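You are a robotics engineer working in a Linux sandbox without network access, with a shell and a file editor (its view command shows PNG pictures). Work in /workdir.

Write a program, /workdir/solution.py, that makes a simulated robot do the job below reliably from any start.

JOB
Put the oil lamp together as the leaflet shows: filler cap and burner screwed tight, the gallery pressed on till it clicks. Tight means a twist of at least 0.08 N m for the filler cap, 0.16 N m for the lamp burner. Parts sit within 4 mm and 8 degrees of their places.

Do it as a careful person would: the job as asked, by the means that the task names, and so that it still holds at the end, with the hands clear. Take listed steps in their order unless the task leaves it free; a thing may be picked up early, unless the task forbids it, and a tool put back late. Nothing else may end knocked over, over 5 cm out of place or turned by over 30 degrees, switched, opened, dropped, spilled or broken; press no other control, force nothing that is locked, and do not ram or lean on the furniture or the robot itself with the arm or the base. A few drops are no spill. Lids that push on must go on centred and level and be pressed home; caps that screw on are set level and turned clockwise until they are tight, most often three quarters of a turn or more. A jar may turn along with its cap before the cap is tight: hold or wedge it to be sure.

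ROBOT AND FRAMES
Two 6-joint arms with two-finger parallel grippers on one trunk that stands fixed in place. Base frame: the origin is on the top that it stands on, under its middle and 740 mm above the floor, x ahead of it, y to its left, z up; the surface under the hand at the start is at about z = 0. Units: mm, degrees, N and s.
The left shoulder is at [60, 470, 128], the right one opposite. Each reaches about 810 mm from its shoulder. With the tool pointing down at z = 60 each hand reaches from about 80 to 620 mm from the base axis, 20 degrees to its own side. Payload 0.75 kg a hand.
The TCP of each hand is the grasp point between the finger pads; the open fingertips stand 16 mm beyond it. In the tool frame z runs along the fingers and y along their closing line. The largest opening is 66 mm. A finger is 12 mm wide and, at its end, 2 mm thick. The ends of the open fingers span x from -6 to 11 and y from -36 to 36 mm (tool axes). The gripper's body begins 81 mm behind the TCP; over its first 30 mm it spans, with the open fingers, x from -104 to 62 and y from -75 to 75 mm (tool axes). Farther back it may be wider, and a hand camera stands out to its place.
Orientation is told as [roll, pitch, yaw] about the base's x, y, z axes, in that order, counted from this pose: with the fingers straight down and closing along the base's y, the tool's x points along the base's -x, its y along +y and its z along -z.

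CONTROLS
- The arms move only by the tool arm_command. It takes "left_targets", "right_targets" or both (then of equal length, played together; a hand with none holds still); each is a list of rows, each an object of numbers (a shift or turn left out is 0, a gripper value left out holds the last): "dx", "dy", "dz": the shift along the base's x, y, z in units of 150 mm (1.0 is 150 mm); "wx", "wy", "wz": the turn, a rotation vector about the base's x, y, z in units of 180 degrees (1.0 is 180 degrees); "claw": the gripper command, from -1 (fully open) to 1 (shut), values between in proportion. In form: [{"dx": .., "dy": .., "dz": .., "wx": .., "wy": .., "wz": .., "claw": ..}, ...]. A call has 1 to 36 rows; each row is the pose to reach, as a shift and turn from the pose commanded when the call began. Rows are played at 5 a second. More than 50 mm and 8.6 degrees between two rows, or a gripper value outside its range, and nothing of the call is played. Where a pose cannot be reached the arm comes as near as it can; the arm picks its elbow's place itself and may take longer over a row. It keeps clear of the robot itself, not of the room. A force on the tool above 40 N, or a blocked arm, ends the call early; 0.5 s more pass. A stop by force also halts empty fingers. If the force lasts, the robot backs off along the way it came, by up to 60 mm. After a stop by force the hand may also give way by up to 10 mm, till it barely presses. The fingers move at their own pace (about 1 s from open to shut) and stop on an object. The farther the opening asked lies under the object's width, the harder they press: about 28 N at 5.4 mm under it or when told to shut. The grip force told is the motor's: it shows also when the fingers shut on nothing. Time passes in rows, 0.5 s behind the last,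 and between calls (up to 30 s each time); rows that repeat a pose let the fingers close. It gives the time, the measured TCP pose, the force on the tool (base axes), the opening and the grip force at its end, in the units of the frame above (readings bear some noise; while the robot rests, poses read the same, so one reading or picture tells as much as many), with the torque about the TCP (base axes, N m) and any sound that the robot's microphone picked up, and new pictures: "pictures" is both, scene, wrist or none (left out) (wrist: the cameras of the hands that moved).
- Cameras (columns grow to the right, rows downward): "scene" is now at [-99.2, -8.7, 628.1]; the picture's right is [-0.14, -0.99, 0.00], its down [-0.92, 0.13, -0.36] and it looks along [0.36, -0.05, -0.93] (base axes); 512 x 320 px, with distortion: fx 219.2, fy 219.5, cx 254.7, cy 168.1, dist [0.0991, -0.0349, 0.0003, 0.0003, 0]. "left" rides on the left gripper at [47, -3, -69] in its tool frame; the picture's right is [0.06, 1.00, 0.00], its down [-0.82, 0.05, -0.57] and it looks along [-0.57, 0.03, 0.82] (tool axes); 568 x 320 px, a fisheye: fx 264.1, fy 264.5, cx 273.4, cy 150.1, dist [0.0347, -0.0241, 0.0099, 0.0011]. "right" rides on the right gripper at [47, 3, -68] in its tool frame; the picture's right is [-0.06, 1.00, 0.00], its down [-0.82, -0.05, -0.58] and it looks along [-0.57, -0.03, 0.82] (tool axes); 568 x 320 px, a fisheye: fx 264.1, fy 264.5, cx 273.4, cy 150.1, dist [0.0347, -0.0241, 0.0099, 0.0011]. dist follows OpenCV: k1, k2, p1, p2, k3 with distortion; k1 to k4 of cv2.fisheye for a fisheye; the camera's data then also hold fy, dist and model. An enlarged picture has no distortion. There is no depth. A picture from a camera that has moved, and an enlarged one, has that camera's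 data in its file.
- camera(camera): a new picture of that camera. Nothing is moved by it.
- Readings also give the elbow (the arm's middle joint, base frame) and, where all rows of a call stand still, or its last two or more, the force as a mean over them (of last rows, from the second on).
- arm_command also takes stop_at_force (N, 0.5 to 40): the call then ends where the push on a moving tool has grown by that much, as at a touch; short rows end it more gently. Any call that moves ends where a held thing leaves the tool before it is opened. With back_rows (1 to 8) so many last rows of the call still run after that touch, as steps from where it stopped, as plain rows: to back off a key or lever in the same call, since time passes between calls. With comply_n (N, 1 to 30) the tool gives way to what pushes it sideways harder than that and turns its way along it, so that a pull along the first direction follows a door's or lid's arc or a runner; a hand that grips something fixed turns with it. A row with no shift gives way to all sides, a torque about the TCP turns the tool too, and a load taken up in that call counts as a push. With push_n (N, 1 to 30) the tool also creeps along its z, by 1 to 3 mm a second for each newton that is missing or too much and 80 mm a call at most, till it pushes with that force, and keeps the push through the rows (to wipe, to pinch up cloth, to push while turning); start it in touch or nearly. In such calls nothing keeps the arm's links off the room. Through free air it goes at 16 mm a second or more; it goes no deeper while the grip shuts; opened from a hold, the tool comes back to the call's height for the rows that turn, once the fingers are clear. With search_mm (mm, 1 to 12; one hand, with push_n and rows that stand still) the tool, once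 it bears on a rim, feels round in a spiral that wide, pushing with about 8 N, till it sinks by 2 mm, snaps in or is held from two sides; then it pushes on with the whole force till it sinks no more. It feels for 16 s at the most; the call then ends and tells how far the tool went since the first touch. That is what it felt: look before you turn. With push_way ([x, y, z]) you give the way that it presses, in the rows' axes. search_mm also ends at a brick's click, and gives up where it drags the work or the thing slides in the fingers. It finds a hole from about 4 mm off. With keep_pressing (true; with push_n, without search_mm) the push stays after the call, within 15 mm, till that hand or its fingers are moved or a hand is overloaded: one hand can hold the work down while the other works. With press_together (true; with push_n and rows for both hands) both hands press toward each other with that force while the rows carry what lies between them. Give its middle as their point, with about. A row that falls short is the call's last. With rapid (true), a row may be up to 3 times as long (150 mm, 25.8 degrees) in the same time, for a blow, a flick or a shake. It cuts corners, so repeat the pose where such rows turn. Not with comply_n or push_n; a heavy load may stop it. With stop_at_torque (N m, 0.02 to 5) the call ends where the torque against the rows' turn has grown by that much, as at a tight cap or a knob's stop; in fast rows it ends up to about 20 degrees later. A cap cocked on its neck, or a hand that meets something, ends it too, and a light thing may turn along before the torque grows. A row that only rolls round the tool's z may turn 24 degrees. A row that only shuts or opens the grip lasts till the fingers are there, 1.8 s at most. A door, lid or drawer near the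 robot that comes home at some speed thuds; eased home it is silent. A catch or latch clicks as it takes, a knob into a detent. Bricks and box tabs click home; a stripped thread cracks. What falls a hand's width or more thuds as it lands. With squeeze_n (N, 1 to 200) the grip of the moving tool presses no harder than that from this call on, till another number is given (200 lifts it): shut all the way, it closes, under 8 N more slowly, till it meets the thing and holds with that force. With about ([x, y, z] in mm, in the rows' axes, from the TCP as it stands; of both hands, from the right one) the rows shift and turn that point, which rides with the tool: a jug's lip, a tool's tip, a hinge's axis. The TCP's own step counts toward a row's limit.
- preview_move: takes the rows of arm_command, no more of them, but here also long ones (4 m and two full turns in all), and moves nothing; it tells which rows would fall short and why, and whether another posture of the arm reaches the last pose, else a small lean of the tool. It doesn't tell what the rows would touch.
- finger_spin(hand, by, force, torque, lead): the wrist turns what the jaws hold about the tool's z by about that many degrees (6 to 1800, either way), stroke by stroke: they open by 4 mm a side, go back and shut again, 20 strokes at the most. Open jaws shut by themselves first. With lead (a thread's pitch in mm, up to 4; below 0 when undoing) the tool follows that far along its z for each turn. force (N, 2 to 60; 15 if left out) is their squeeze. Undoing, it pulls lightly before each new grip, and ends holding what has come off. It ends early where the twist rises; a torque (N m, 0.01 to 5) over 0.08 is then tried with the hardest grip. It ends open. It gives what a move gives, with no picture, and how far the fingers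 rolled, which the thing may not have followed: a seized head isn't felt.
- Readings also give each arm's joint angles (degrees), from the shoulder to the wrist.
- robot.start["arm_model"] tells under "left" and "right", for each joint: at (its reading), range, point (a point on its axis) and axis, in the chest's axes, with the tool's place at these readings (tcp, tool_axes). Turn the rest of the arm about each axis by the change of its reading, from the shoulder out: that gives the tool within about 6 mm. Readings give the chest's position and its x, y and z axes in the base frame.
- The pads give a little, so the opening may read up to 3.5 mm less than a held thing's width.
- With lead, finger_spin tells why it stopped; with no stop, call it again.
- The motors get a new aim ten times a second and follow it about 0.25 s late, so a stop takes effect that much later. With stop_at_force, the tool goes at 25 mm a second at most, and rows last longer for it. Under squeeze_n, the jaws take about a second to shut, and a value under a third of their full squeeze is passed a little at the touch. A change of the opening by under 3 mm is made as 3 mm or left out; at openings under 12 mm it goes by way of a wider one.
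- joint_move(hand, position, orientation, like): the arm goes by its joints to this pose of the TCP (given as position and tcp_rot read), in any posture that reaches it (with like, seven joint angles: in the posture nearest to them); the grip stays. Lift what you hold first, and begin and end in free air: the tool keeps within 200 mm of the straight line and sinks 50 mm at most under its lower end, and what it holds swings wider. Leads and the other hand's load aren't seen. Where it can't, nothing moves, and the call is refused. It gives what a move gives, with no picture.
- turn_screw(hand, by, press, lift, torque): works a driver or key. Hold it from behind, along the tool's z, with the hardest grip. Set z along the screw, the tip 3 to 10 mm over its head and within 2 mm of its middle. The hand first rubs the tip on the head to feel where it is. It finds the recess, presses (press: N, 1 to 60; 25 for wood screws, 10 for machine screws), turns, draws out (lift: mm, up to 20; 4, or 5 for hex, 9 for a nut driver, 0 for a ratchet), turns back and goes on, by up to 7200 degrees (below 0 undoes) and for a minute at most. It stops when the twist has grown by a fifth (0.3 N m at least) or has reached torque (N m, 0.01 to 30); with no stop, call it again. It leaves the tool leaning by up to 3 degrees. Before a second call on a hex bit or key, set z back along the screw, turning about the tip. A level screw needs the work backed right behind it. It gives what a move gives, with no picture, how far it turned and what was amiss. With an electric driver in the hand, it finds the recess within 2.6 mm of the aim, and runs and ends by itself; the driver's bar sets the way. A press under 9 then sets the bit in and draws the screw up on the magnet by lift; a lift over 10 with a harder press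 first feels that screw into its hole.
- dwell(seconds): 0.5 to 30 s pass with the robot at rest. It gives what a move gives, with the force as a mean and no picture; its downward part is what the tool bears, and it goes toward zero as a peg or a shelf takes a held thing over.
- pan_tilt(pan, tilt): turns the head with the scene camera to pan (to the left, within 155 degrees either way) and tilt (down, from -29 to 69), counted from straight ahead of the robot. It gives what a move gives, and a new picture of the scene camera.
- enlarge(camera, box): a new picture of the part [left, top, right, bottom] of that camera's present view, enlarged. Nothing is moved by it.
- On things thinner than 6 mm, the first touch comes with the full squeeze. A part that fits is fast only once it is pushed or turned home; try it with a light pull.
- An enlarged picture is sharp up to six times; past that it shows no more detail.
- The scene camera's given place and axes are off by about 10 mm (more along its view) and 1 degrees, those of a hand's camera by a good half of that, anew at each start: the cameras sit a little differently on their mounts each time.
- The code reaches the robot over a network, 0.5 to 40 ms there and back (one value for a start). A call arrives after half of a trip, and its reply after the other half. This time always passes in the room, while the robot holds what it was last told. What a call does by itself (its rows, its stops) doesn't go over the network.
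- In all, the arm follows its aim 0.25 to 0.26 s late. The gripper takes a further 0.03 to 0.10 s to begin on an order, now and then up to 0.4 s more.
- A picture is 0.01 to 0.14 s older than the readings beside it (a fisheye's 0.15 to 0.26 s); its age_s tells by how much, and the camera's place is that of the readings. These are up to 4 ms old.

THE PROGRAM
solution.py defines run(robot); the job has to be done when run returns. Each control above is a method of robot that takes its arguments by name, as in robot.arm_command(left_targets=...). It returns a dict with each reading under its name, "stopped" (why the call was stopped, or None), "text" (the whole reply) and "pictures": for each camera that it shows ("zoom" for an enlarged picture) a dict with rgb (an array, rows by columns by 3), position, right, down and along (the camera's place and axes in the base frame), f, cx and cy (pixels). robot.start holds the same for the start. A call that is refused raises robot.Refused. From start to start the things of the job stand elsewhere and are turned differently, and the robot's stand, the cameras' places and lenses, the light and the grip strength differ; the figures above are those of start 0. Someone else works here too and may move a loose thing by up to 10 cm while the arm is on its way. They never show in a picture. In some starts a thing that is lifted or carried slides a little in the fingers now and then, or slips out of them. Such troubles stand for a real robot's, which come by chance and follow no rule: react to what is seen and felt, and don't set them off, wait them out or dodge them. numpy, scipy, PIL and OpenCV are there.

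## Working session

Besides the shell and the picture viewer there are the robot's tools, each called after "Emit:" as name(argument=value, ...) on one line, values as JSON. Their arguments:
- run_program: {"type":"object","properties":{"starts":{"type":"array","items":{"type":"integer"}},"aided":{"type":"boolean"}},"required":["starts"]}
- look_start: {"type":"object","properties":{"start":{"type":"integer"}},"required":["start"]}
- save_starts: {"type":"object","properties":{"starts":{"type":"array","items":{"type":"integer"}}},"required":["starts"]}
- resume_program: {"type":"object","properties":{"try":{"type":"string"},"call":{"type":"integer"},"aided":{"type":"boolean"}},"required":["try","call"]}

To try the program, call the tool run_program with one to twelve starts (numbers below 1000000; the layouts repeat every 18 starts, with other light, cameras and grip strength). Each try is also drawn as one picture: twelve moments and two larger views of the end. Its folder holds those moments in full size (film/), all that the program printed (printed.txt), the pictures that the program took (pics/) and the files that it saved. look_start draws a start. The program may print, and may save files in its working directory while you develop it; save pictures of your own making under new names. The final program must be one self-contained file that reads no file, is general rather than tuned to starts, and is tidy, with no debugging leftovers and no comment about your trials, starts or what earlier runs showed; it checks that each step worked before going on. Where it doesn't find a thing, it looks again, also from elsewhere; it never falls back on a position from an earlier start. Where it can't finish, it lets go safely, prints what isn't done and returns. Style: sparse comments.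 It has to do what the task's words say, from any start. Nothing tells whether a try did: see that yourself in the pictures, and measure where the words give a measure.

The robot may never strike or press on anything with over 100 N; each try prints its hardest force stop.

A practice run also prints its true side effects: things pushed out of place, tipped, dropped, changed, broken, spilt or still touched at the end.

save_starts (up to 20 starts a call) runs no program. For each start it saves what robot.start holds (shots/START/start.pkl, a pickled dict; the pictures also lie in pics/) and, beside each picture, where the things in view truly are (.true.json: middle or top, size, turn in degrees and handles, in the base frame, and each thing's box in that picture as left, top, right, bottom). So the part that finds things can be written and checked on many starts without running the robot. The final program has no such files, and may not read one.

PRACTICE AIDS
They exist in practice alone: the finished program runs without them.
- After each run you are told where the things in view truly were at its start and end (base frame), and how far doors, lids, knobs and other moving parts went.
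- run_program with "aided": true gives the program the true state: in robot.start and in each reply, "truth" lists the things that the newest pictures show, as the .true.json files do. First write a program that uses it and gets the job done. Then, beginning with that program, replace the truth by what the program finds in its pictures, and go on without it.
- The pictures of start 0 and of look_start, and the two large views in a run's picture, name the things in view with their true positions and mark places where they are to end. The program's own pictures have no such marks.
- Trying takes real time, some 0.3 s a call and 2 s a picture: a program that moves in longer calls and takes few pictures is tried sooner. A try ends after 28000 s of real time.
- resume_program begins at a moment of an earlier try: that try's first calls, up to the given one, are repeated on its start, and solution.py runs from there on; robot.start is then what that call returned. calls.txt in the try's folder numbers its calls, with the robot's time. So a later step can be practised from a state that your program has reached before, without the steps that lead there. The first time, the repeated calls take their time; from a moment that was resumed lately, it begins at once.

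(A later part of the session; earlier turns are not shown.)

Emit:
run_program(starts=[20,22,24,27,29,31,33,34], aided=true)

```text
start 20: the program ran to its end; ended at 792 s after 518 calls; force stops 0; side effects: none; picture: runs/047_start20/film.png
truly, at the start (base frame, mm): iron lamp stand middle [166.0, 43.0, 13.0], turned -88.0 degrees; brass lamp font middle [68.0, 289.0, 30.0], turned 86.0 degrees; shade ring middle [238.0, 289.0, 6.0], turned -92.0 degrees; round wick middle [-133.0, 53.0, 13.0], turned -58.0 degrees; flame spreader middle [25.0, 124.0, 16.0], turned -21.0 degrees; glass chimney middle [328.0, 20.0, 75.0], turned -177.0 degrees; green lamp shade middle [275.0, -266.0, 44.0], turned 145.0 degrees; filler cap middle [150.0, -97.0, 8.0], turned 52.0 degrees; lamp burner middle [323.0, -67.0, 14.0], turned 148.0 degrees; chimney gallery middle [38.0, -137.0, 14.0], turned -170.0 degrees; oil lamp leaflet middle [460.0, 273.0, 133.0], turned -90.0 degrees; drilled block middle [283.0, 180.0, 10.0], turned -90.0 degrees
truly, at the end (base frame, mm): iron lamp stand middle [166.0, 43.0, 13.0], turned -88.0 degrees; brass lamp font middle [165.0, 42.0, 40.0], turned 135.0 degrees; shade ring middle [238.0, 289.0, 6.0], turned -92.0 degrees; round wick middle [-133.0, 53.0, 13.0], turned -58.0 degrees; flame spreader middle [25.0, 124.0, 16.0], turned -21.0 degrees; glass chimney middle [312.0, 147.0, 22.0], turned -21.0 degrees; green lamp shade middle [275.0, -266.0, 44.0], turned 145.0 degrees; filler cap middle [130.0, 78.0, 66.0], turned 81.0 degrees; lamp burner middle [326.0, -23.0, 31.0], turned 55.0 degrees; chimney gallery middle [38.0, -137.0, 14.0], turned -170.0 degrees; oil lamp leaflet middle [460.0,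 274.0, 133.0], turned -90.0 degrees; drilled block middle [276.0, 184.0, 10.0], turned -96.0 degrees
he right upper arm leant on something, up to 78 N | hardest press of base, trunk or arm so far: 83 N | stops so far: 5 | stopped in row 9 (right hand): the arm was blocked (upper arm on something outside); the commanded pose is now the measured one
~[490] stopped in row 9 (right hand): the arm was blocked (upper arm on something outside).
   >> 491 arm_command the right upper arm leant on something, up to 13 N | hardest press of base, trunk or arm so far: 83 N | stops so far: 5
   >> 492 arm_command the right upper arm leant on something, up to 13 N | hardest press of base, trunk or arm so far: 83 N | stops so far: 5
   >> 494 arm_command the right upper arm leant on something, up to 12 N | hardest press of base, trunk or arm so far: 83 N | stops so far: 5
   >> 495 pan_tilt hardest press of base, trunk or arm so far: 83 N | stops so far: 5
   >> 502 arm_command hardest press of base, trunk or arm so far: 83 N | stops so far: 5
   >> 504 arm_command hardest press of base, trunk or arm so far: 83 N | stops so far: 5
   >> 506 arm_command hardest press of base, trunk or arm so far: 83 N | stops so far: 5
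   >> 507 arm_command hardest press of base, trunk or arm so far: 83 N | stops so far: 5
   >> 509 arm_command hardest press of base, trunk or arm so far: 83 N | stops so far: 5
   >> 510 arm_command hardest press of base, trunk or arm so far: 83 N | stops so far: 5
   >> 512 arm_command hardest press of base, trunk or arm so far: 83 N | stops so far: 5
   >> 513 arm_command the right upper arm leant on something, up to 71 N | hardest press of base, trunk or arm so far: 83 N | stops so far: 6 | stopped in row 9 (right hand): the arm was blocked (upper arm on something outside); the commanded pose is now the measured one
   FAIL burner stopped in row 9 (right hand): the arm was blocked (upper arm on something outside); the commanded pose is now the measured one 513 83
   >> 514 arm_command the right upper arm leant on something, up to 11 N | hardest press of base, trunk or arm so far: 83 N | stops so far: 6
   >> 515 arm_command hardest press of base, trunk or arm so far: 83 N | stops so far: 6
   >> 516 arm_command the right upper arm leant on something, up to 8 N | hardest press of base, trunk or arm so far: 83 N | stops so far: 6
   >> 517 arm_command the right upper arm leant on something, up to 8 N | hardest press of base, trunk or arm so far: 83 N | stops so far: 6
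   >> 518 arm_command hardest press of base, trunk or arm so far: 83 N | stops so far: 6

start 22: the program ran to its end; ended at 1369 s after 1042 calls; force stops 0; side effects: none; picture: runs/047_start22/film.png
truly, at the start (base frame, mm): iron lamp stand middle [315.0, -9.0, 13.0], turned -2.0 degrees; brass lamp font middle [190.0, 286.0, 30.0], turned -93.0 degrees; shade ring middle [390.0, 345.0, 6.0], turned -162.0 degrees; round wick middle [518.0, -97.0, 13.0], turned -116.0 degrees; flame spreader middle [437.0, 70.0, 16.0], turned 85.0 degrees; glass chimney middle [185.0, -99.0, 75.0], turned 0.0 degrees; green lamp shade middle [445.0, -316.0, 44.0], turned 104.0 degrees; filler cap middle [464.0, -74.0, 8.0], turned 97.0 degrees; lamp burner middle [292.0, -366.0, 14.0], turned -66.0 degrees; chimney gallery middle [62.0, -187.0, 14.0], turned 177.0 degrees; drilled block middle [433.0, 130.0, 10.0], turned -90.0 degrees; oil lamp leaflet middle [611.0, 270.0, 133.0], turned -90.0 degrees
truly, at the end (base frame, mm): iron lamp stand middle [315.0, -9.0, 13.0], turned -2.0 degrees; brass lamp font middle [315.0, -8.0, 40.0], turned -121.0 degrees; shade ring middle [315.0, -7.0, 96.0], turned 151.0 degrees; round wick middle [315.0, -8.0, 123.0], turned 20.0 degrees; flame spreader middle [314.0, -7.0, 133.0], turned -23.0 degrees; glass chimney middle [365.0, 121.0, 22.0], turned -125.0 degrees; green lamp shade middle [315.0, -6.0, 137.0], turned 103.0 degrees; filler cap middle [289.0, -51.0, 66.0], turned -132.0 degrees; lamp burner middle [318.0, -14.0, 100.0], turned 28.0 degrees; chimney gallery middle [315.0, -8.0, 115.0], turned -57.0 degrees; drilled block middle [434.0, 132.0, 10.0], turned -91.0 degrees
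DROP font d109 z64 -> r130 t13 z[-7.0, 93.0] [59]
   oracle share 0.56 t13
DROP cap d48 z81 -> r100 t180 z[0.0, 15.0] [146]
   oracle share 0.98 t180
~[209] no way to carry the cap.
DROP burner d79 z97 -> r178 t109 z[-29.0, 57.0] [322]
   oracle share 0.76 t111
   >> 436 arm_command heard: thud
DROP ring d107 z139 -> r142 t0 z[0.0, 12.0] [440]
   oracle share 0.83 t0
   >> 521 arm_command heard: thud
DROP wick d72 z133 -> r133 t180 z[0.0, 26.0] [525]
   oracle share 0.86 t178
   >> 644 arm_command heard: thud
DROP spreader d26 z157 -> r178 t79 z[-9.0, 22.0] [648]
   oracle share 0.87 t80
DROP gallery d50 z173 -> r238 t0 z[0.0, 28.0] [739]
   oracle share 0.93 t0
DROP chimney d27 z171 -> r139 t95 z[-18.0, 62.0] [885]
   oracle share 0.57 t94
~[901] no way to take the chimney.
~[904] no way to take the chimney.
~[907] no way to take the chimney.
~[910] no way to take the chimney.
~[913] no way to take the chimney.
~[916] no way to take the chimney.
   FAIL chimney no way to take the chimney 919 184
DROP shade d43 z260 -> r295 t116 z[-30.0, 122.0] [948]
   oracle share 0.79 t116

start 24: the program ran to its end; ended at 1512 s after 1063 calls; force stops 0; side effects: none; picture: runs/047_start24/film.png
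truly, at the start (base frame, mm): iron lamp stand middle [363.0, 50.0, 13.0], turned -90.0 degrees; brass lamp font middle [140.0, 133.0, 30.0], turned -160.0 degrees; shade ring middle [466.0, 326.0, 6.0], turned -101.0 degrees; round wick middle [490.0, 31.0, 13.0], turned 174.0 degrees; flame spreader middle [568.0, 39.0, 16.0], turned 11.0 degrees; glass chimney middle [268.0, -129.0, 75.0], turned -107.0 degrees; green lamp shade middle [482.0, -237.0, 44.0], turned -154.0 degrees; filler cap middle [404.0, -92.0, 8.0], turned 34.0 degrees; lamp burner middle [206.0, -40.0, 14.0], turned 17.0 degrees; chimney gallery middle [315.0, -284.0, 14.0], turned 172.0 degrees; drilled block middle [483.0, 180.0, 10.0], turned -90.0 degrees; oil lamp leaflet middle [652.0, 328.0, 133.0], turned -90.0 degrees
truly, at the end (base frame, mm): iron lamp stand middle [363.0, 50.0, 13.0], turned -90.0 degrees; brass lamp font middle [362.0, 51.0, 40.0], turned 134.0 degrees; shade ring middle [363.0, 51.0, 96.0], turned -152.0 degrees; round wick middle [420.0, 52.0, 62.0], turned 131.0 degrees; flame spreader middle [629.0, -34.0, 7.0], turned -37.0 degrees; glass chimney middle [269.0, 11.0, 22.0], turned -178.0 degrees; green lamp shade middle [364.0, 52.0, 137.0], turned -125.0 degrees; filler cap middle [327.0, 86.0, 66.0], turned -179.0 degrees; lamp burner middle [357.0, 47.0, 100.0], turned -54.0 degrees; chimney gallery middle [362.0, 51.0, 115.0], turned -109.0 degrees; drilled block middle [483.0, 180.0, 10.0], turned -90.0 degrees; oil lamp leaflet middle [652.0, 328.0, 133.0], turned -90.0 degrees
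DROP font d59 z62 -> r105 t17 z[-5.0, 99.0] [59]
   oracle share 0.76 t17
DROP cap d64 z84 -> r101 t180 z[0.0, 15.0] [172]
   oracle share 0.96 t179
~[300] stopped in row 8 (left hand): the held thing left the tool.
DROP burner d9 z94 -> r300 t109 z[-29.0, 57.0] [398]
   oracle share 0.69 t109
~[468] stopped in row 6 (left hand): the held thing left the tool.
DROP ring d51 z155 -> r83 t26 z[2.0, 90.0] [553]
   oracle share 0.86 t26
DROP wick d34 z167 -> r37 t140 z[74.0, 114.0] [644]
   oracle share 0.91 t143
~[660] no way to take the wick.
~[663] no way to take the wick.
~[666] no way to take the wick.
~[669] no way to take the wick.
~[672] no way to take the wick.
~[675] no way to take the wick.
   FAIL wick no way to take the wick 678 142
DROP spreader d48 z140 -> r279 t79 z[-6.0, 19.0] [706]
   oracle share 0.93 t79
~[722] no way to take the spreader.
~[725] no way to take the spreader.
~[728] no way to take the spreader.
~[731] no way to take the spreader.
~[734] no way to take the spreader.
~[737] no way to take the spreader.
   FAIL spreader no way to take the spreader 740 148
DROP gallery d27 z171 -> r52 t8 z[84.0, 118.0] [768]
   oracle share 0.95 t8
DROP chimney d24 z160 -> r102 t95 z[-18.0, 62.0] [911]
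   oracle share 0.71 t95
~[927] no way to take the chimney.
~[930] no way to take the chimney.
~[933] no way to take the chimney.
~[936] no way to take the chimney.
~[939] no way to take the chimney.
~[942] no way to take the chimney.
   FAIL chimney no way to take the chimney 945 174
DROP shade d42 z256 -> r226 t116 z[-46.0, 138.0] [973]
   oracle share 0.82 t116

start 27: the program ran to its end; ended at 319 s after 256 calls; force stops 0; side effects: none; picture: runs/047_start27/film.png
truly, at the start (base frame, mm): iron lamp stand middle [456.0, 51.0, 13.0], turned -98.0 degrees; brass lamp font middle [299.0, 259.0, 30.0], turned -83.0 degrees; shade ring middle [466.0, 321.0, 6.0], turned -11.0 degrees; round wick middle [225.0, -222.0, 13.0], turned -151.0 degrees; flame spreader middle [312.0, 113.0, 16.0], turned 122.0 degrees; glass chimney middle [422.0, -143.0, 75.0], turned 9.0 degrees; green lamp shade middle [452.0, -273.0, 44.0], turned 106.0 degrees; filler cap middle [215.0, 70.0, 8.0], turned 150.0 degrees; lamp burner middle [338.0, -82.0, 14.0], turned 50.0 degrees; chimney gallery middle [290.0, 10.0, 14.0], turned 142.0 degrees; drilled block middle [483.0, 180.0, 10.0], turned -90.0 degrees; oil lamp leaflet middle [662.0, 320.0, 133.0], turned -90.0 degrees
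truly, at the end (base frame, mm): iron lamp stand middle [456.0, 51.0, 13.0], turned -98.0 degrees; brass lamp font middle [455.0, 50.0, 40.0], turned 135.0 degrees; shade ring middle [466.0, 321.0, 6.0], turned -11.0 degrees; round wick middle [225.0, -222.0, 13.0], turned -151.0 degrees; flame spreader middle [312.0, 113.0, 16.0], turned 122.0 degrees; glass chimney middle [422.0, -143.0, 75.0], turned 9.0 degrees; green lamp shade middle [452.0, -273.0, 44.0], turned 106.0 degrees; filler cap middle [420.0, 85.0, 66.0], turned 170.0 degrees; lamp burner middle [338.0, -82.0, 14.0], turned 50.0 degrees; chimney gallery middle [290.0, 10.0, 14.0], turned 142.0 degrees
DROP font d89 z62 -> r120 t14 z[-4.0, 93.0] [56]
   oracle share 0.62 t15
DROP cap d65 z85 -> r86 t34 z[-3.0, 29.0] [140]
   oracle share 0.97 t35
~[187] the cap is not where it was.
~[229] no hand reaches the burner's place.
~[232] no hand reaches the burner's place.
~[235] no hand reaches the burner's place.
~[238] no hand reaches the burner's place.
~[241] no hand reaches the burner's place.
~[244] no hand reaches the burner's place.
~[247] no hand reaches the burner's place.
   FAIL burner no hand reaches the burner's place 250 62

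start 29: the program ran to its end; ended at 1813 s after 1275 calls; force stops 0; side effects: none; picture: runs/047_start29/film.png
truly, at the start (base frame, mm): iron lamp stand middle [374.0, -63.0, 13.0], turned -89.0 degrees; brass lamp font middle [301.0, 133.0, 30.0], turned -86.0 degrees; shade ring middle [460.0, 227.0, 6.0], turned -81.0 degrees; round wick middle [462.0, -214.0, 13.0], turned 17.0 degrees; flame spreader middle [188.0, -85.0, 16.0], turned -172.0 degrees; glass chimney middle [579.0, -85.0, 75.0], turned 8.0 degrees; green lamp shade middle [402.0, -330.0, 44.0], turned 62.0 degrees; filler cap middle [233.0, 22.0, 8.0], turned -135.0 degrees; lamp burner middle [73.0, -149.0, 14.0], turned -72.0 degrees; chimney gallery middle [233.0, -227.0, 14.0], turned 165.0 degrees; drilled block middle [483.0, 80.0, 10.0], turned -90.0 degrees; oil lamp leaflet middle [656.0, 194.0, 133.0], turned -93.0 degrees
truly, at the end (base frame, mm): iron lamp stand middle [375.0, -60.0, 13.0], turned -89.0 degrees; brass lamp font middle [376.0, -60.0, 40.0], turned -120.0 degrees; shade ring middle [377.0, -59.0, 96.0], turned -132.0 degrees; round wick middle [377.0, -59.0, 123.0], turned -6.0 degrees; flame spreader middle [289.0, -125.0, 7.0], turned 72.0 degrees; glass chimney middle [579.0, -85.0, 75.0], turned 8.0 degrees; green lamp shade middle [402.0, -330.0, 44.0], turned 62.0 degrees; filler cap middle [352.0, -103.0, 66.0], turned -134.0 degrees; lamp burner middle [383.0, -59.0, 100.0], turned 93.0 degrees; chimney gallery middle [233.0, -227.0, 14.0], turned 165.0 degrees
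DROP font d114 z61 -> r155 t0 z[0.0, 60.0] [56]
   oracle share 0.53 t1
DROP cap d45 z86 -> r56 t6 z[49.0, 68.0] [146]
   oracle share 0.92 t7
~[237] things have been moved.
DROP burner d9 z95 -> r307 t109 z[-29.0, 57.0] [262]
   oracle share 0.65 t109
DROP ring d73 z157 -> r101 t28 z[-10.0, 79.0] [442]
   oracle share 0.77 t28
DROP wick d65 z149 -> r145 t90 z[-3.0, 25.0] [536]
   oracle share 0.95 t90
~[640] the spreader is not where it was.
DROP spreader d26 z159 -> r108 t79 z[-9.0, 22.0] [678]
   oracle share 0.82 t79
~[759] cannot find the spreader.
~[867] the spreader is not where it was.
~[975] things have been moved.
~[1043] cannot find the spreader.
~[1097] the spreader is not where it was.
   FAIL spreader cannot find the spreader 1269 194
   lost spreader [289.0, -125.0, 7.0] 79

start 31: the program ran to its end; ended at 1430 s after 1099 calls; force stops 0; side effects: lamp chimney was dropped, not set down; lamp carrier was dropped, not set down; lamp shade was dropped, not set down; picture: runs/047_start31/film.png
truly, at the start (base frame, mm): iron lamp stand middle [363.0, 50.0, 13.0], turned -90.0 degrees; brass lamp font middle [150.0, 267.0, 30.0], turned -130.0 degrees; shade ring middle [365.0, 310.0, 6.0], turned -102.0 degrees; round wick middle [261.0, -88.0, 13.0], turned -75.0 degrees; flame spreader middle [496.0, 84.0, 16.0], turned -161.0 degrees; glass chimney middle [433.0, -99.0, 75.0], turned -22.0 degrees; green lamp shade middle [190.0, -243.0, 44.0], turned 121.0 degrees; filler cap middle [328.0, 201.0, 8.0], turned 93.0 degrees; lamp burner middle [582.0, -30.0, 14.0], turned 38.0 degrees; chimney gallery middle [406.0, -260.0, 14.0], turned -47.0 degrees; drilled block middle [483.0, 180.0, 10.0], turned -90.0 degrees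; oil lamp leaflet middle [662.0, 320.0, 133.0], turned -90.0 degrees
truly, at the end (base frame, mm): iron lamp stand middle [363.0, 50.0, 13.0], turned -90.0 degrees; brass lamp font middle [363.0, 50.0, 40.0], turned 135.0 degrees; shade ring middle [362.0, 50.0, 96.0], turned -150.0 degrees; round wick middle [362.0, 51.0, 123.0], turned -47.0 degrees; flame spreader middle [547.0, -49.0, 7.0], turned -161.0 degrees; glass chimney middle [362.0, 50.0, 188.0], turned 135.0 degrees; green lamp shade middle [361.0, 50.0, 137.0], turned 62.0 degrees; filler cap middle [327.0, 85.0, 66.0], turned 21.0 degrees; chimney gallery middle [363.0, 50.0, 114.0], turned -87.0 degrees; drilled block middle [483.0, 180.0, 10.0], turned -90.0 degrees
DROP font d87 z63 -> r119 t15 z[-8.0, 97.0] [58]
   oracle share 0.57 t14
DROP cap d65 z81 -> r169 t180 z[0.0, 15.0] [144]
   oracle share 0.98 t180
DROP burner d25 z91 -> r137 t109 z[-29.0, 57.0] [349]
   oracle share 0.83 t110
DROP ring d101 z155 -> r128 t13 z[-6.0, 45.0] [463]
   oracle share 0.74 t13
DROP wick d26 z150 -> r50 t1 z[93.0, 120.0] [551]
   oracle share 0.77 t1
DROP spreader d47 z146 -> r209 t79 z[-7.0, 21.0] [647]
   oracle share 0.92 t79
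~[663] no way to take the spreader.
~[666] no way to take the spreader.
~[669] no way to take the spreader.
~[672] no way to take the spreader.
~[675] no way to take the spreader.
~[678] no way to take the spreader.
   FAIL spreader no way to take the spreader 681 146
   >> 704 arm_command heard: thud
DROP gallery d76 z170 -> r109 t180 z[0.0, 28.0] [708]
   oracle share 0.75 t179
DROP chimney d45 z150 -> r174 t95 z[-8.0, 52.0] [881]
   oracle share 0.71 t94
   >> 1001 arm_command heard: thud, thud
DROP shade d79 z286 -> r243 t116 z[-40.0, 133.0] [1005]
   oracle share 0.96 t116

start 33: the program ran to its end; ended at 521 s after 316 calls; force stops 0; side effects: none; picture: runs/047_start33/film.png
truly, at the start (base frame, mm): iron lamp stand middle [175.0, 4.0, 13.0], turned -79.0 degrees; brass lamp font middle [145.0, 247.0, 30.0], turned -91.0 degrees; shade ring middle [308.0, 262.0, 6.0], turned -91.0 degrees; round wick middle [342.0, 54.0, 13.0], turned 119.0 degrees; flame spreader middle [245.0, -170.0, 16.0], turned -65.0 degrees; glass chimney middle [453.0, 28.0, 75.0], turned -69.0 degrees; green lamp shade middle [344.0, -288.0, 44.0], turned 65.0 degrees; filler cap middle [-22.0, -92.0, 8.0], turned 74.0 degrees; lamp burner middle [143.0, -246.0, 14.0], turned -142.0 degrees; chimney gallery middle [409.0, -106.0, 14.0], turned 102.0 degrees; drilled block middle [333.0, 130.0, 10.0], turned -90.0 degrees; oil lamp leaflet middle [501.0, 321.0, 133.0], turned -91.0 degrees
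truly, at the end (base frame, mm): iron lamp stand middle [175.0, 4.0, 13.0], turned -79.0 degrees; brass lamp font middle [175.0, 3.0, 40.0], turned -149.0 degrees; shade ring middle [308.0, 262.0, 6.0], turned -91.0 degrees; round wick middle [342.0, 54.0, 13.0], turned 119.0 degrees; flame spreader middle [245.0, -170.0, 16.0], turned -65.0 degrees; glass chimney middle [453.0, 28.0, 75.0], turned -69.0 degrees; green lamp shade middle [344.0, -288.0, 44.0], turned 65.0 degrees; filler cap middle [132.0, -23.0, 66.0], turned 48.0 degrees; lamp burner middle [212.0, -88.0, 14.0], turned -107.0 degrees; chimney gallery middle [409.0, -106.0, 14.0], turned 102.0 degrees; oil lamp leaflet middle [501.0, 321.0, 133.0], turned -91.0 degrees; drilled block middle [333.0, 130.0, 10.0], turned -90.0 degrees
DROP font d16 z60 -> r42 t0 z[26.0, 86.0] [57]
   oracle share 0.59 t1
~[124] the cap is not where it was.
DROP cap d74 z82 -> r97 t0 z[0.0, 15.0] [163]
   oracle share 0.93 t1
DROP burner d79 z82 -> r99 t109 z[-29.0, 57.0] [277]
   oracle share 0.83 t108
~[293] no way to take the burner.
~[296] no way to take the burner.
~[299] no way to take the burner.
~[302] no way to take the burner.
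~[305] no way to take the burner.
~[308] no way to take the burner.
   FAIL burner no way to take the burner 311 72

start 34: the program ran to its end; ended at 1487 s after 1173 calls; force stops 0; side effects: none; picture: runs/047_start34/film.png
truly, at the start (base frame, mm): iron lamp stand middle [176.0, -17.0, 13.0], turned -167.0 degrees; brass lamp font middle [55.0, 244.0, 30.0], turned -60.0 degrees; shade ring middle [246.0, 265.0, 6.0], turned -103.0 degrees; round wick middle [302.0, -65.0, 13.0], turned -76.0 degrees; flame spreader middle [368.0, -153.0, 16.0], turned -103.0 degrees; glass chimney middle [450.0, -96.0, 75.0], turned -28.0 degrees; green lamp shade middle [261.0, -297.0, 44.0], turned -54.0 degrees; filler cap middle [-80.0, -142.0, 8.0], turned -90.0 degrees; lamp burner middle [20.0, -118.0, 34.0], turned -120.0 degrees; chimney gallery middle [110.0, -273.0, 14.0], turned 79.0 degrees; drilled block middle [333.0, 80.0, 10.0], turned -90.0 degrees; oil lamp leaflet middle [485.0, 253.0, 133.0], turned -90.0 degrees
truly, at the end (base frame, mm): iron lamp stand middle [177.0, -17.0, 13.0], turned -167.0 degrees; brass lamp font middle [176.0, -16.0, 40.0], turned -30.0 degrees; shade ring middle [176.0, -16.0, 96.0], turned -143.0 degrees; round wick middle [175.0, -17.0, 123.0], turned 151.0 degrees; flame spreader middle [175.0, -16.0, 133.0], turned 63.0 degrees; glass chimney middle [176.0, -17.0, 189.0], turned -71.0 degrees; green lamp shade middle [177.0, -16.0, 137.0], turned 30.0 degrees; filler cap middle [271.0, -106.0, 8.0], turned 34.0 degrees; chimney gallery middle [176.0, -16.0, 115.0], turned -2.0 degrees; drilled block middle [333.0, 80.0, 10.0], turned -90.0 degrees; oil lamp leaflet middle [485.0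, 253.0, 133.0], turned -90.0 degrees
~[53] stopped in row 6 (left hand): the held thing left the tool.
DROP font d40 z60 -> r65 t0 z[26.0, 86.0] [83]
   oracle share 0.64 t1
DROP cap d50 z92 -> r155 t180 z[0.0, 15.0] [173]
   oracle share 0.97 t180
~[222] things have been moved.
~[240] the fingers missed the cap.
~[262] the fingers missed the cap.
DROP burner d78 z75 -> r148 t109 z[-29.0, 57.0] [327]
   oracle share 0.80 t109
~[390] stopped in row 7 (right hand): the held thing left the tool.
DROP ring d52 z157 -> r118 t25 z[-12.0, 75.0] [536]
   oracle share 0.71 t25
   >> 622 arm_command heard: thud
DROP wick d51 z154 -> r153 t90 z[-5.0, 26.0] [626]
   oracle share 0.94 t90
DROP spreader d70 z122 -> r200 t79 z[-9.0, 22.0] [743]
   oracle share 0.93 t79
DROP gallery d26 z170 -> r49 t6 z[86.0, 121.0] [835]
   oracle share 0.88 t6
   >> 960 arm_command heard: thud
DROP chimney d76 z169 -> r191 t95 z[-15.0, 59.0] [964]
   oracle share 0.67 t95
~[1003] stopped in row 22 (right hand): the held thing left the tool.
   >> 1107 arm_command heard: thud
DROP shade d101 z287 -> r131 t14 z[-2.0, 115.0] [1111]
   oracle share 0.85 t14
```

```bash
cd /workdir && cat src/50_room.py src/60_hands.py
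```

```text
# ---------------------------------------------------------------- keeping clear

def rod(a, b, r0, r1, count):
    return np.linspace(np.r_[a, r0], np.r_[b, r1], count)


def distance_table(shapes):
    """Signed distance to a part over (radius, height), at 0.5 mm."""
    solid = np.zeros((640, 300), np.uint8)
    for shape in shapes:
        if isinstance(shape, Lathe) and not shape.at.any():
            cv2.fillPoly(solid, [np.round((shape.a + [0, 70]) * 2).astype(np.int32)], 1)
    return (cv2.distanceTransform(1 - solid, cv2.DIST_L2, 5) - cv2.distanceTransform(solid, cv2.DIST_L2, 5)) / 2


TABLES = {name: distance_table(shapes) for name, shapes in SHAPES.items()}
PALM = np.vstack([rod((0, -58, -97), (0, 58, -97), 21, 21, 7), rod((0, 0, -125), (0, 0, -200), 30, 34, 4),
                  rod((51, 0, -78), (25, 0, -90), 13, 9, 3),
                  *[rod((-30, y, -115), (-92, y, -115), 22, 22, 3) for y in (-10, 10)]])


def body_distance(points):
    """Distance to the space that the robot keeps free round its mast and round the feet of its arms."""
    def column(across, top):
        return np.where(np.minimum(across, z - top) > 0, np.hypot(across, z - top), np.maximum(across, z - top))

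    x, y, z = np.moveaxis(points, -1, 0)
    aside = np.abs(y) - 470
    return np.min([column(np.hypot(x - 2, y) - 60, 46), column(np.hypot(x - 30 + 0.31 * z, y) - 24, 700),
                   column(np.hypot(x - x.clip(-150, 82), aside) - 108, 88),
                   column(np.hypot(x - 60, aside) - 60, 155)], 0)


def box_distance(box, points):
    pose, half = box
    out = np.abs(pose.inv @ points) - half
    return np.linalg.norm(np.maximum(out, 0), axis=-1) + np.minimum(out.max(-1), 0)


def parking(hand):
    return Pose((210, 460 * SIDES[hand], 270), DOWN)


def hand_balls(opening):
    """The gripper as balls (x, y, z, radius) in the tool's frame."""
    y = opening / 2
    finger = np.vstack([rod((-2, y + 1.5, 14.5), (-9, y + 5, -15), 1.5, 4, 6),
                        rod((7, y + 1.5, 14.5), (13, y + 5, -15), 1.5, 4, 6),
                        rod((-11, y + 7, -28), (-18, y + 12, -60), 7, 12, 3),
                        rod((14, y + 7, -28), (17, y + 12, -60), 7, 12, 3)])
    return np.vstack([finger, finger * [1, -1, 1, 1], PALM])


def part_balls(name):
    """Points on a part's outside, in its own frame."""
    profile = SHAPES[name][0].a
    rim = cv2.convexHull(np.vstack([profile, profile * [0, 1]]).astype(np.float32))[:, 0]
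    rim = np.vstack([np.linspace(a, b, int(norm(b - a) / 20) + 1, endpoint=False)
                     for a, b in zip(rim, np.roll(rim, -1, 0))])
    kept = []
    for r, z in rim[np.argsort(-rim[:, 0] + 0.01 * rim[:, 1])]:
        if r > 1 and all(np.hypot(r - a, z - b) > 8 for a, b in kept):
            kept.append((r, z))
    return np.array([np.r_[r * heading(a) + z * Z, 1] for r, z in kept
                     for a in np.linspace(0, 360, int(r / 3) + 6, endpoint=False)])


class Room:
    """Clearances, and paths that keep them."""

    def __init__(self, belief):
        self.belief = belief
        self.furniture = {}

    def balls(self, hand, q, opening, carried=(), true=True):
        """Centres and radii of an arm's balls at joint readings q, as it truly stands or as the robot takes it to."""
        B = self.belief
        local = np.vstack([hand_balls(opening)] + [np.c_[pose @ b[:, :3], b[:, 3]]
                                                   for name, pose in carried for b in [part_balls(name)]])
        base = B.value[hand + " base"] if true else Pose(B.arms[hand].shoulder)
        tcp, R, points, _ = links(SIDES[hand], np.atleast_2d(q) + true * B.error(hand))
        f = np.linspace(0, 1, 7)[:-1, None]
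        elbow, wrist = points[:, None, 2], points[:, None, 3]
        centres = np.concatenate([tcp[:, None] + local[:, :3] @ np.swapaxes(R, 1, 2),
                                  elbow + f * (wrist - elbow), elbow * (1 - f[1:4])], 1)
        return base @ centres, np.r_[local[:, 3], [42] * 6, [35] * 3]

    def distance(self, points, skip=()):
        """Distance from points to the nearest thing, up to 60 mm."""
        B = self.belief
        flat = points.reshape(-1, 3)
        d = np.minimum(60.0, flat[:, 2])
        for name in B.parts:
            if name in skip or B.holder(name):
                continue
            local = B.pose(name).inv @ flat
            r = np.hypot(local[:, 0], local[:, 1])
            near = np.flatnonzero((r < RADIUS[name] + 60) & (local[:, 2] > -60) & (local[:, 2] < HEIGHT[name] + 60))
            at = np.round(np.c_[local[near, 2] + 70, r[near]] * 2).astype(int)
            d[near] = np.minimum(d[near], TABLES[name][at[:, 0], at[:, 1]])
        for box in self.furniture.values():
            d = np.minimum(d, box_distance(box, flat))
        return d.reshape(points.shape[:-1])

    def free(self, spots, skip):
        """Width of bare table round each spot."""
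        B = self.belief
        things = [(B.pose(name) @ (Z * HEIGHT[name] / 2), max(RADIUS[name], HEIGHT[name] / 2.5))
                  for name in B.parts if name != skip and not B.holder(name)]
        d = np.min([np.linalg.norm((spots - p)[:, :2], axis=1) - r for p, r in things] + [body_distance(spots)], 0)
        for box in self.furniture.values():
            d = np.minimum(d, box_distance(box, spots))
        return d

    def clearance(self, hand, q, opening, carried=(), skip=(), tips=True, alone=False):
        """The least clearance of an arm at each set of joint readings; if alone, with the other one parked."""
        q = np.atleast_2d(q)
        valid = slack(q) > 0
        out = np.full(len(q), -99.0)
        if not valid.any():
            return out
        centres, radii = self.balls(hand, q[valid], opening, carried)
        d = self.distance(centres, list(skip) + [name for name, _ in carried])
        d = np.where(d < 60, d - radii + (0 if tips else 6 * (radii < 4.1)), 60).min(1)
        other = self.belief.arms[OTHER[hand]]
        rest = parking(other.name)
        posture = self.belief.joints(other.name, rest.p, rest.R) if alone else other.q
        places, sizes = self.balls(other.name, posture, other.opening)
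        solid = np.c_[places[0], sizes + 10]
        reach, sizes = centres[:, :-4], radii[:-4]
        body = (body_distance(reach) - sizes).min(1)
        if body.min() < 70:
            read, widths = self.balls(hand, q[valid], opening, true=False)
            d = np.minimum.reduce([d, body + 6, (body_distance(read) - widths)[:, :-4].min(1)])
        low, high = reach.min((0, 1)) - 70, reach.max((0, 1)) + 70
        for ball in solid[((solid[:, :3] + solid[:, 3:] > low) & (solid[:, :3] - solid[:, 3:] < high)).all(1)]:
            d = np.minimum(d, (np.linalg.norm(reach - ball[:3], axis=2) - sizes).min(1) - ball[3])
        upper = np.linalg.norm(reach[:, :-5, None] - centres[:, None, -3:], axis=3).min(2)
        out[valid] = np.minimum(d, (upper - sizes[:-5]).min(1) - 35)
        return out

    def routes(self, hand, start, goal, level, high):
        """Joint paths from start to goal, the direct ones first; if high, first those over anything on the table."""
        side = SIDES[hand]
        (_, R0, a, _), (_, R1, b, _) = links(side, start), links(side, goal)
        ends = np.array([[bearing(w), np.hypot(w[0], w[1]), w[2]] for w in (a[3], b[3])])
        turn = unrot(R1 @ R0.T)[2] if level else 0
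        turn += 360 * round((side * (goal[5] - start[5] - goal[0] + start[0]) - turn) / 360)
        rest = unrot(about(2, -turn) @ R1 @ R0.T)
        t = np.r_[np.zeros(6), np.linspace(0, 1, 41), np.ones(6)]
        R = about(2, turn * t) @ Rotation.from_rotvec(np.radians(rest) * t[:, None]).as_matrix() @ R0
        low = ends[:, 2].min()
        options = [(rise, reach) for rise in (0, 30, 60, 100, 140, 190, 250) for reach in (600, 430, 340, 250)]
        liked = 270 - low if high and norm((b[3] - a[3])[:2]) > 80 else 0
        for rise, reach in sorted(options, key=lambda o: abs(o[0] - liked) + 0.5 * max(0, ends[:, 1].max() - o[1])):
            up = ends.copy()
            up[:, 2] = np.maximum(up[:, 2], low + rise)
            up[:, 1] = np.minimum(up[:, 1], reach)
            far = np.linalg.norm(ends[:, 1:], axis=1).clip(595, 605)
            up[:, 1] = np.minimum(up[:, 1], np.sqrt(np.maximum(far ** 2 - up[:, 2] ** 2, 1)))
            az, r, z = np.vstack([np.linspace(ends[0], up[0], 7)[:-1], np.linspace(*up, 41),
                                  np.linspace(up[1], ends[1], 7)[1:]]).T
            wrist = np.c_[r * np.cos(np.radians(az)), r * np.sin(np.radians(az)), z]
            path = inverse(side, wrist + HAND * R[..., 2], R)
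            if not level:
                down = path[:, 1] + path[:, 2]
                pitch = start[[1, 2, 4]].sum() * (1 - t) + goal[[1, 2, 4]].sum() * t - down
                path[:, 3:] = start[3:] + t[:, None] * (goal - start)[3:]
                path[:, 4] = np.clip(pitch, min(start[4], goal[4], 20), max(start[4], goal[4], 122))
            if np.all(slack(path) > min(1, slack(start) - 0.5)) and np.abs(np.diff(path, axis=0)).max() < 30:
                yield path

    def route(self, hand, start, goal, opening, carried=(), margin=18.0, alone=False):
        """The first clear path; one that keeps the load level if there is any."""
        for share in (1.0, 0.4):
            for level in (True, False) if carried else (False, True):
                for path in self.routes(hand, start, goal, level, not carried):
                    clear = self.clearance(hand, np.clip(path, LIMITS[:, 0] + 0.01, LIMITS[:, 1] - 0.01),
                                           opening, carried, alone=alone)
                    tcp = links(SIDES[hand], path)[0]
                    steps = np.linalg.norm(np.diff(tcp, axis=0), axis=1) + np.abs(np.diff(path[:, 5]))
                    way = np.r_[0, np.cumsum(steps)]
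                    wanted = np.minimum(clear[0] + 0.1 * share * way, clear[-1] + 0.1 * share * (way[-1] - way))
                    if clear[-1] < -6:
                        return None
                    if np.all(clear > np.minimum(margin * share, wanted) - 2):
                        return path
        return None


# ---------------------------------------------------------------- looking and moving

def tool_axes(yaw, tilt=0.0):
    """Fingers down, leaning away from the hand's camera by tilt."""
    return about(2, yaw) @ about(1, -np.asarray(tilt, float)) @ DOWN


def raw_pixels(lens, points):
    """Pixels in a camera's own picture of points in its frame."""
    r = np.maximum(np.hypot(points[..., 0], points[..., 1]), 1e-9)
    k = lens["dist"]
    if lens["model"] == "fisheye":
        t = np.arctan2(r, points[..., 2])
        bent = t * (1 + k[0] * t ** 2 + k[1] * t ** 4 + k[2] * t ** 6 + k[3] * t ** 8)
    else:
        t = np.minimum(r / np.maximum(points[..., 2], 1e-3), 1.7)
        bent = t * (1 + k[0] * t ** 2 + k[1] * t ** 4)
    return points[..., :2] * (bent / r)[..., None] * [lens["f"], lens["fy"]] + [lens["cx"], lens["cy"]]


class Hands:
    def __init__(self, robot):
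        self.link = Link(robot)
        self.lens = dict(robot.start["pictures"])
        self.head = camera_pose(self.lens["scene"])
        self.arms = {name: Arm(self.link, name) for name in SIDES}
        self.belief = Belief(self.link, self.arms)
        self.room = Room(self.belief)

    def pose(self, name):
        for hand, arm in self.arms.items():
            self.belief.follow(hand, arm.q)
        return self.belief.pose(name)

    def eye(self, camera):
        self.pose("left")
        return self.belief.eye(camera, self.head)

    def turn_head(self, pan, tilt):
        reply = self.link.call("pan_tilt", pan=float(pan), tilt=float(np.clip(tilt, -25, 69)))
        self.head = camera_pose(reply["pictures"]["scene"])

    def picture(self, camera, centre, half):
        """An enlarged picture round centre, both in units of the distance along the view."""
        lens = self.lens[camera]
        size = np.array(lens["rgb"].shape[1::-1])
        half = max(half, (42 if camera == "scene" else 46) / lens["f"])
        left, mid, right = raw_pixels(lens, np.array([[centre[0] + s * half, centre[1], 1.0] for s in (-1, 0, 1)]))
        tall = 0.3 * (right[0] - left[0]) if camera == "scene" else 5
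        low = np.clip([left[0], mid[1] - tall], 0, size - 10)
        high = np.clip([right[0], mid[1] + tall], low + 10, size)
        zoom = self.link.call("enlarge", camera=camera, box=[float(x) for x in (*low, *high)])["pictures"]["zoom"]
        return View(camera, zoom["rgb"], camera_pose(zoom), zoom["f"], np.array([zoom["cx"], zoom["cy"]]))

    def picture_of(self, camera, points, border=12.0):
        Q = self.eye(camera).inv @ np.asarray(points, float)
        Q[:, 2] = np.maximum(Q[:, 2], 20)
        flat = np.clip(Q[:, :2] / Q[:, 2:], -1.3, 1.3)
        extent = np.ptp(flat, axis=0) / 2 + border / Q[:, 2].mean()
        return self.picture(camera, (flat.min(0) + flat.max(0)) / 2,
                            max(extent[0], extent[1] * (1.6 if camera == "scene" else 1)))

    def look(self, camera, *names, border=12.0):
        """Enlarge these parts, update from all that shows, and return the shares of edges found."""
        points = np.vstack([self.pose(name) @ part_balls(name)[:, :3] for name in names])
        return self.observe(self.picture_of(camera, points, border))

    def survey(self, hand):
        return self.observe(self.picture(hand, (0.0, -0.25), 1.05))

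    def observe(self, view, names=None):
        return self.belief.observe(view, self.belief.parts if names is None else names)

    def observe_anew(self, view, names, name, doubt):
        """Update from a picture; a part may have shifted by the wider doubt, if that fits clearly better."""
        B = self.belief
        before = dict(B.value), B.P.copy()
        shares = self.observe(view, names)
        if shares.get(name, 1) < 0.85:
            after, (B.value, B.P) = (B.value, B.P), before
            B.doubt(name, doubt)
            wider = self.observe(view, names)
            if wider.get(name, 0) > max(0.5, shares[name] + 0.1):
                return wider
            B.value, B.P = after
        return shares

    def carried(self, hand):
        B = self.belief
        return [(name, B.value[name]) for name in B.parts if B.parent[name] == hand]

    def joints(self, hand, pose):
        return self.belief.joints(hand, pose.p, pose.R)

    def play(self, hand, path, **options):
        stopped = self.arms[hand].play(path, **options)
        if stopped:
            raise Trouble(stopped)

    def travel(self, hand, goal, opening=None, hold=3):
        """Go round everything to a pose, or to joint readings."""
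        arm = self.arms[hand]
        q = self.joints(hand, goal) if isinstance(goal, Pose) else goal
        carried = self.carried(hand)
        path = None if slack(q) <= 0 else self.room.route(hand, arm.q, q, max(arm.opening, opening or 0), carried)
        if path is None:
            raise Trouble(f"no clear way for the {hand} arm")
        self.play(hand, arm.paced(path, 26 if carried else 42), hold=hold, opening=opening)

    def straight(self, hand, goal, start=None):
        start = start or self.pose(hand)
        d = start.offset_to(goal)
        poses = [start.nudged(d * t) for t in np.linspace(0, 1, 13)[1:]]
        path = self.belief.joints(hand, np.array([p.p for p in poses]), np.array([p.R for p in poses]))
        if slack(path).min() < -1:
            raise Trouble(f"out of the {hand} arm's reach")
        return path

    def glide(self, hand, goal, speed=10.0, **options):
        self.play(hand, self.arms[hand].paced(self.straight(hand, goal), speed), **options)

    def creep(self, hand, goal, line, point=(0, 0, 0), push=5.0):
        """Feed the tool along a line in small steps, steering a point of it. Returns how far it stayed short."""
        arm, stalled, before, forces = self.arms[hand], 0, np.inf, []
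        while True:
            tool = self.pose(hand)
            miss = goal @ point - tool @ point
            ahead = miss @ line
            force = -arm.reading("wrist_force") @ line
            if before - ahead > 0.4:
                stalled, forces = 0, forces + [force]
            else:
                stalled += 9 if force > np.median(forces) + push else 1
            if ahead < 0.8 or stalled >= 18:
                return ahead
            gain = 0.4 if stalled else 1.0
            turn = 0.4 * gain * tool.offset_to(goal)[3:].clip(-1, 1)
            shift = 0.6 * gain * (miss - ahead * line).clip(-2, 2) + line * (2.0 if ahead > 3 else 1.5)
            if arm.send([np.r_[shift - np.cross(np.radians(turn), tool.R @ point), turn]]):
                raise Trouble(f"the {hand} hand met something")
            before = ahead

    def approach(self, hand, goal, line, run_up, **options):
        """Come up to a pose along a line, with the play of the joints taken up first."""
        start = goal.shifted(-line * run_up)
        sideways = unit(np.cross(Z, start.p - self.arms[hand].shoulder))
        arm = self.arms[hand]
        first = start.shifted(sideways * 4 - line * 10)
        path = np.vstack([self.straight(hand, first), self.straight(hand, start.shifted(sideways), first)])
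        self.play(hand, arm.paced(path, 6), **options)

    def park(self, hand):
        if norm(self.pose(hand).p - parking(hand).p) > 40:
            self.travel(hand, parking(hand), opening=FULL_OPEN, hold=0)

    def park_both(self):
        first, second = sorted(SIDES, key=lambda hand: -self.pose(hand).p[2])
        try:
            self.park(first)
        except Trouble:
            self.park(second)
            self.park(first)
        self.park(second)

    def find_fingers(self, hand):
        """Learn how a hand's camera sits, from the fingers in its picture. Returns the share of their edges found."""
        view, mount = self.picture(hand, (0.0, 0.0), 0.8), self.belief.mount[hand]
        P, T, _, _ = finger_edges(self.arms[hand].opening).edges(mount.p, 4.0)
        shifts = np.mgrid[-20:20:1.5, -15:15:1.5, -33:33:1.5].reshape(3, -1).T
        inward = np.sign(P) * Y - Z
        u, ahead, dark, light = (view.pixels((points - mount.p - shifts[:, None]) @ mount.R)
                                 for points in (P, P + 0.1 * T, P + inward, P - inward))
        contrast = ramp(sample(view.layers[..., 0], light) - sample(view.layers[..., 0], dark), 0, 50)
        score = (view.alignment(u, unit(ahead - u)[..., ::-1] * [1, -1], 3.0) + 2 * contrast).mean(1)
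        self.belief.put(hand + " eye", mount.shifted(shifts[score.argmax()]), [2, 2, 3, 0.6, 0.6, 0.6])
        return self.observe(view, [hand]).get(hand, 0)

    def calibrate(self, hand, count=5):
        """Learn the arm's errors from wide pictures of the parts, taken in varied postures."""
        B, arm = self.belief, self.arms[hand]
        for yaw, least in ((0, 0.9), (-60, 0.88), (-120, 0.85), (60, 0.8)):
            if yaw:
                self.travel(hand, Pose(parking(hand).p, tool_axes(arm.side * yaw)), FULL_OPEN)
            if self.find_fingers(hand) > least:
                break
        else:
            raise Trouble(f"the {hand} hand's camera does not make out its fingers")
        rng = np.random.default_rng(1)
        places = np.array([B.pose(name).p for name in B.parts])
        worth = np.array([RADIUS[name] ** 0.5 for name in B.parts])
        n = 1500
        p = np.c_[rng.uniform(60, 480, n), arm.side * rng.uniform(-40, 400, n), rng.uniform(130, 260, n)]
        R = tool_axes(rng.uniform(-180, 180, n), rng.choice([0, 0, -25, 25], n))
        q = B.joints(hand, p, R)
        eye = B.value[hand + " eye"]
        Q = (places - (p + R @ eye.p)[:, None]) @ (R @ eye.R)
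        u, v = Q[..., 0] / Q[..., 2], Q[..., 1] / Q[..., 2]
        seen = (Q[..., 2] > 0) & (np.abs(u) < 0.85) & (v > -1.1) & ((v < -0.3) | ((np.abs(u) < 0.25) & (v < 0.5)))
        merit = np.log(1e-3 + (seen * worth / np.linalg.norm(Q, axis=2).clip(250)).sum(1))
        usable = (slack(q) > 8) & (seen.sum(1) >= 3)
        usable[usable] = self.room.clearance(hand, q[usable], FULL_OPEN) > 45
        q, merit, low, done = q[usable], merit[usable], p[usable, 2] < 200, []
        for _ in range(min(len(q), 3 * count)):
            novelty = np.min([np.linalg.norm((q - d) / [25, 25, 30, 25, 30, 70], axis=1) for d in done or [q * 0]], 0)
            wary = len(done) < 2 or len(B.parts) < len(SHAPES)
            i = np.argmax(merit + 0.6 * novelty.clip(0, 3) * bool(done) - np.abs(q - arm.q).max(1) / 250 - 50 * low * wary)
            merit[i] = -np.inf
            path = self.room.route(hand, arm.q, q[i], FULL_OPEN, margin=40)
            if path is not None:
                self.play(hand, arm.paced(path), hold=3)
                if sum(share > 0.5 for share in self.survey(hand).values()) >= 2:
                    done.append(q[i])
            if len(done) == count:
                return
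        if len(done) < 3:
            raise Trouble(f"the {hand} hand's camera does not make out the parts")

    def viewpoint(self, hand, point, distance, liking):
        """Bring a hand's camera to look at a point, from the direction liked best."""
        B, arm = self.belief, self.arms[hand]
        yaw, tilt, far, pitch = (g.ravel() for g in np.meshgrid(np.arange(-180, 180, 15.0), (-20, 0, 20, 35, 50, 65),
                                                                (1, 1.3, 1.7), (-0.3, -0.6)))
        R, eye = tool_axes(yaw, tilt), B.value[hand + " eye"]
        sight = np.einsum("nij,nj->ni", R @ eye.R, unit(np.c_[0 * pitch, pitch, 1 + 0 * pitch]))
        q = B.joints(hand, point - sight * (distance * far)[:, None] - R @ eye.p, R)
        merit = liking(sight) - 0.7 * far - np.abs(q - arm.q).max(1) / 400
        usable = (slack(q) > 6) & (merit > -9)
        usable[usable] = self.room.clearance(hand, q[usable], FULL_OPEN) > 25
        for i in np.flatnonzero(usable)[np.argsort(-merit[usable])][:25]:
            path = self.room.route(hand, arm.q, q[i], FULL_OPEN, margin=25)
            if path is not None:
                self.play(hand, arm.paced(path), hold=3, opening=FULL_OPEN)
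                return True
        return False
```

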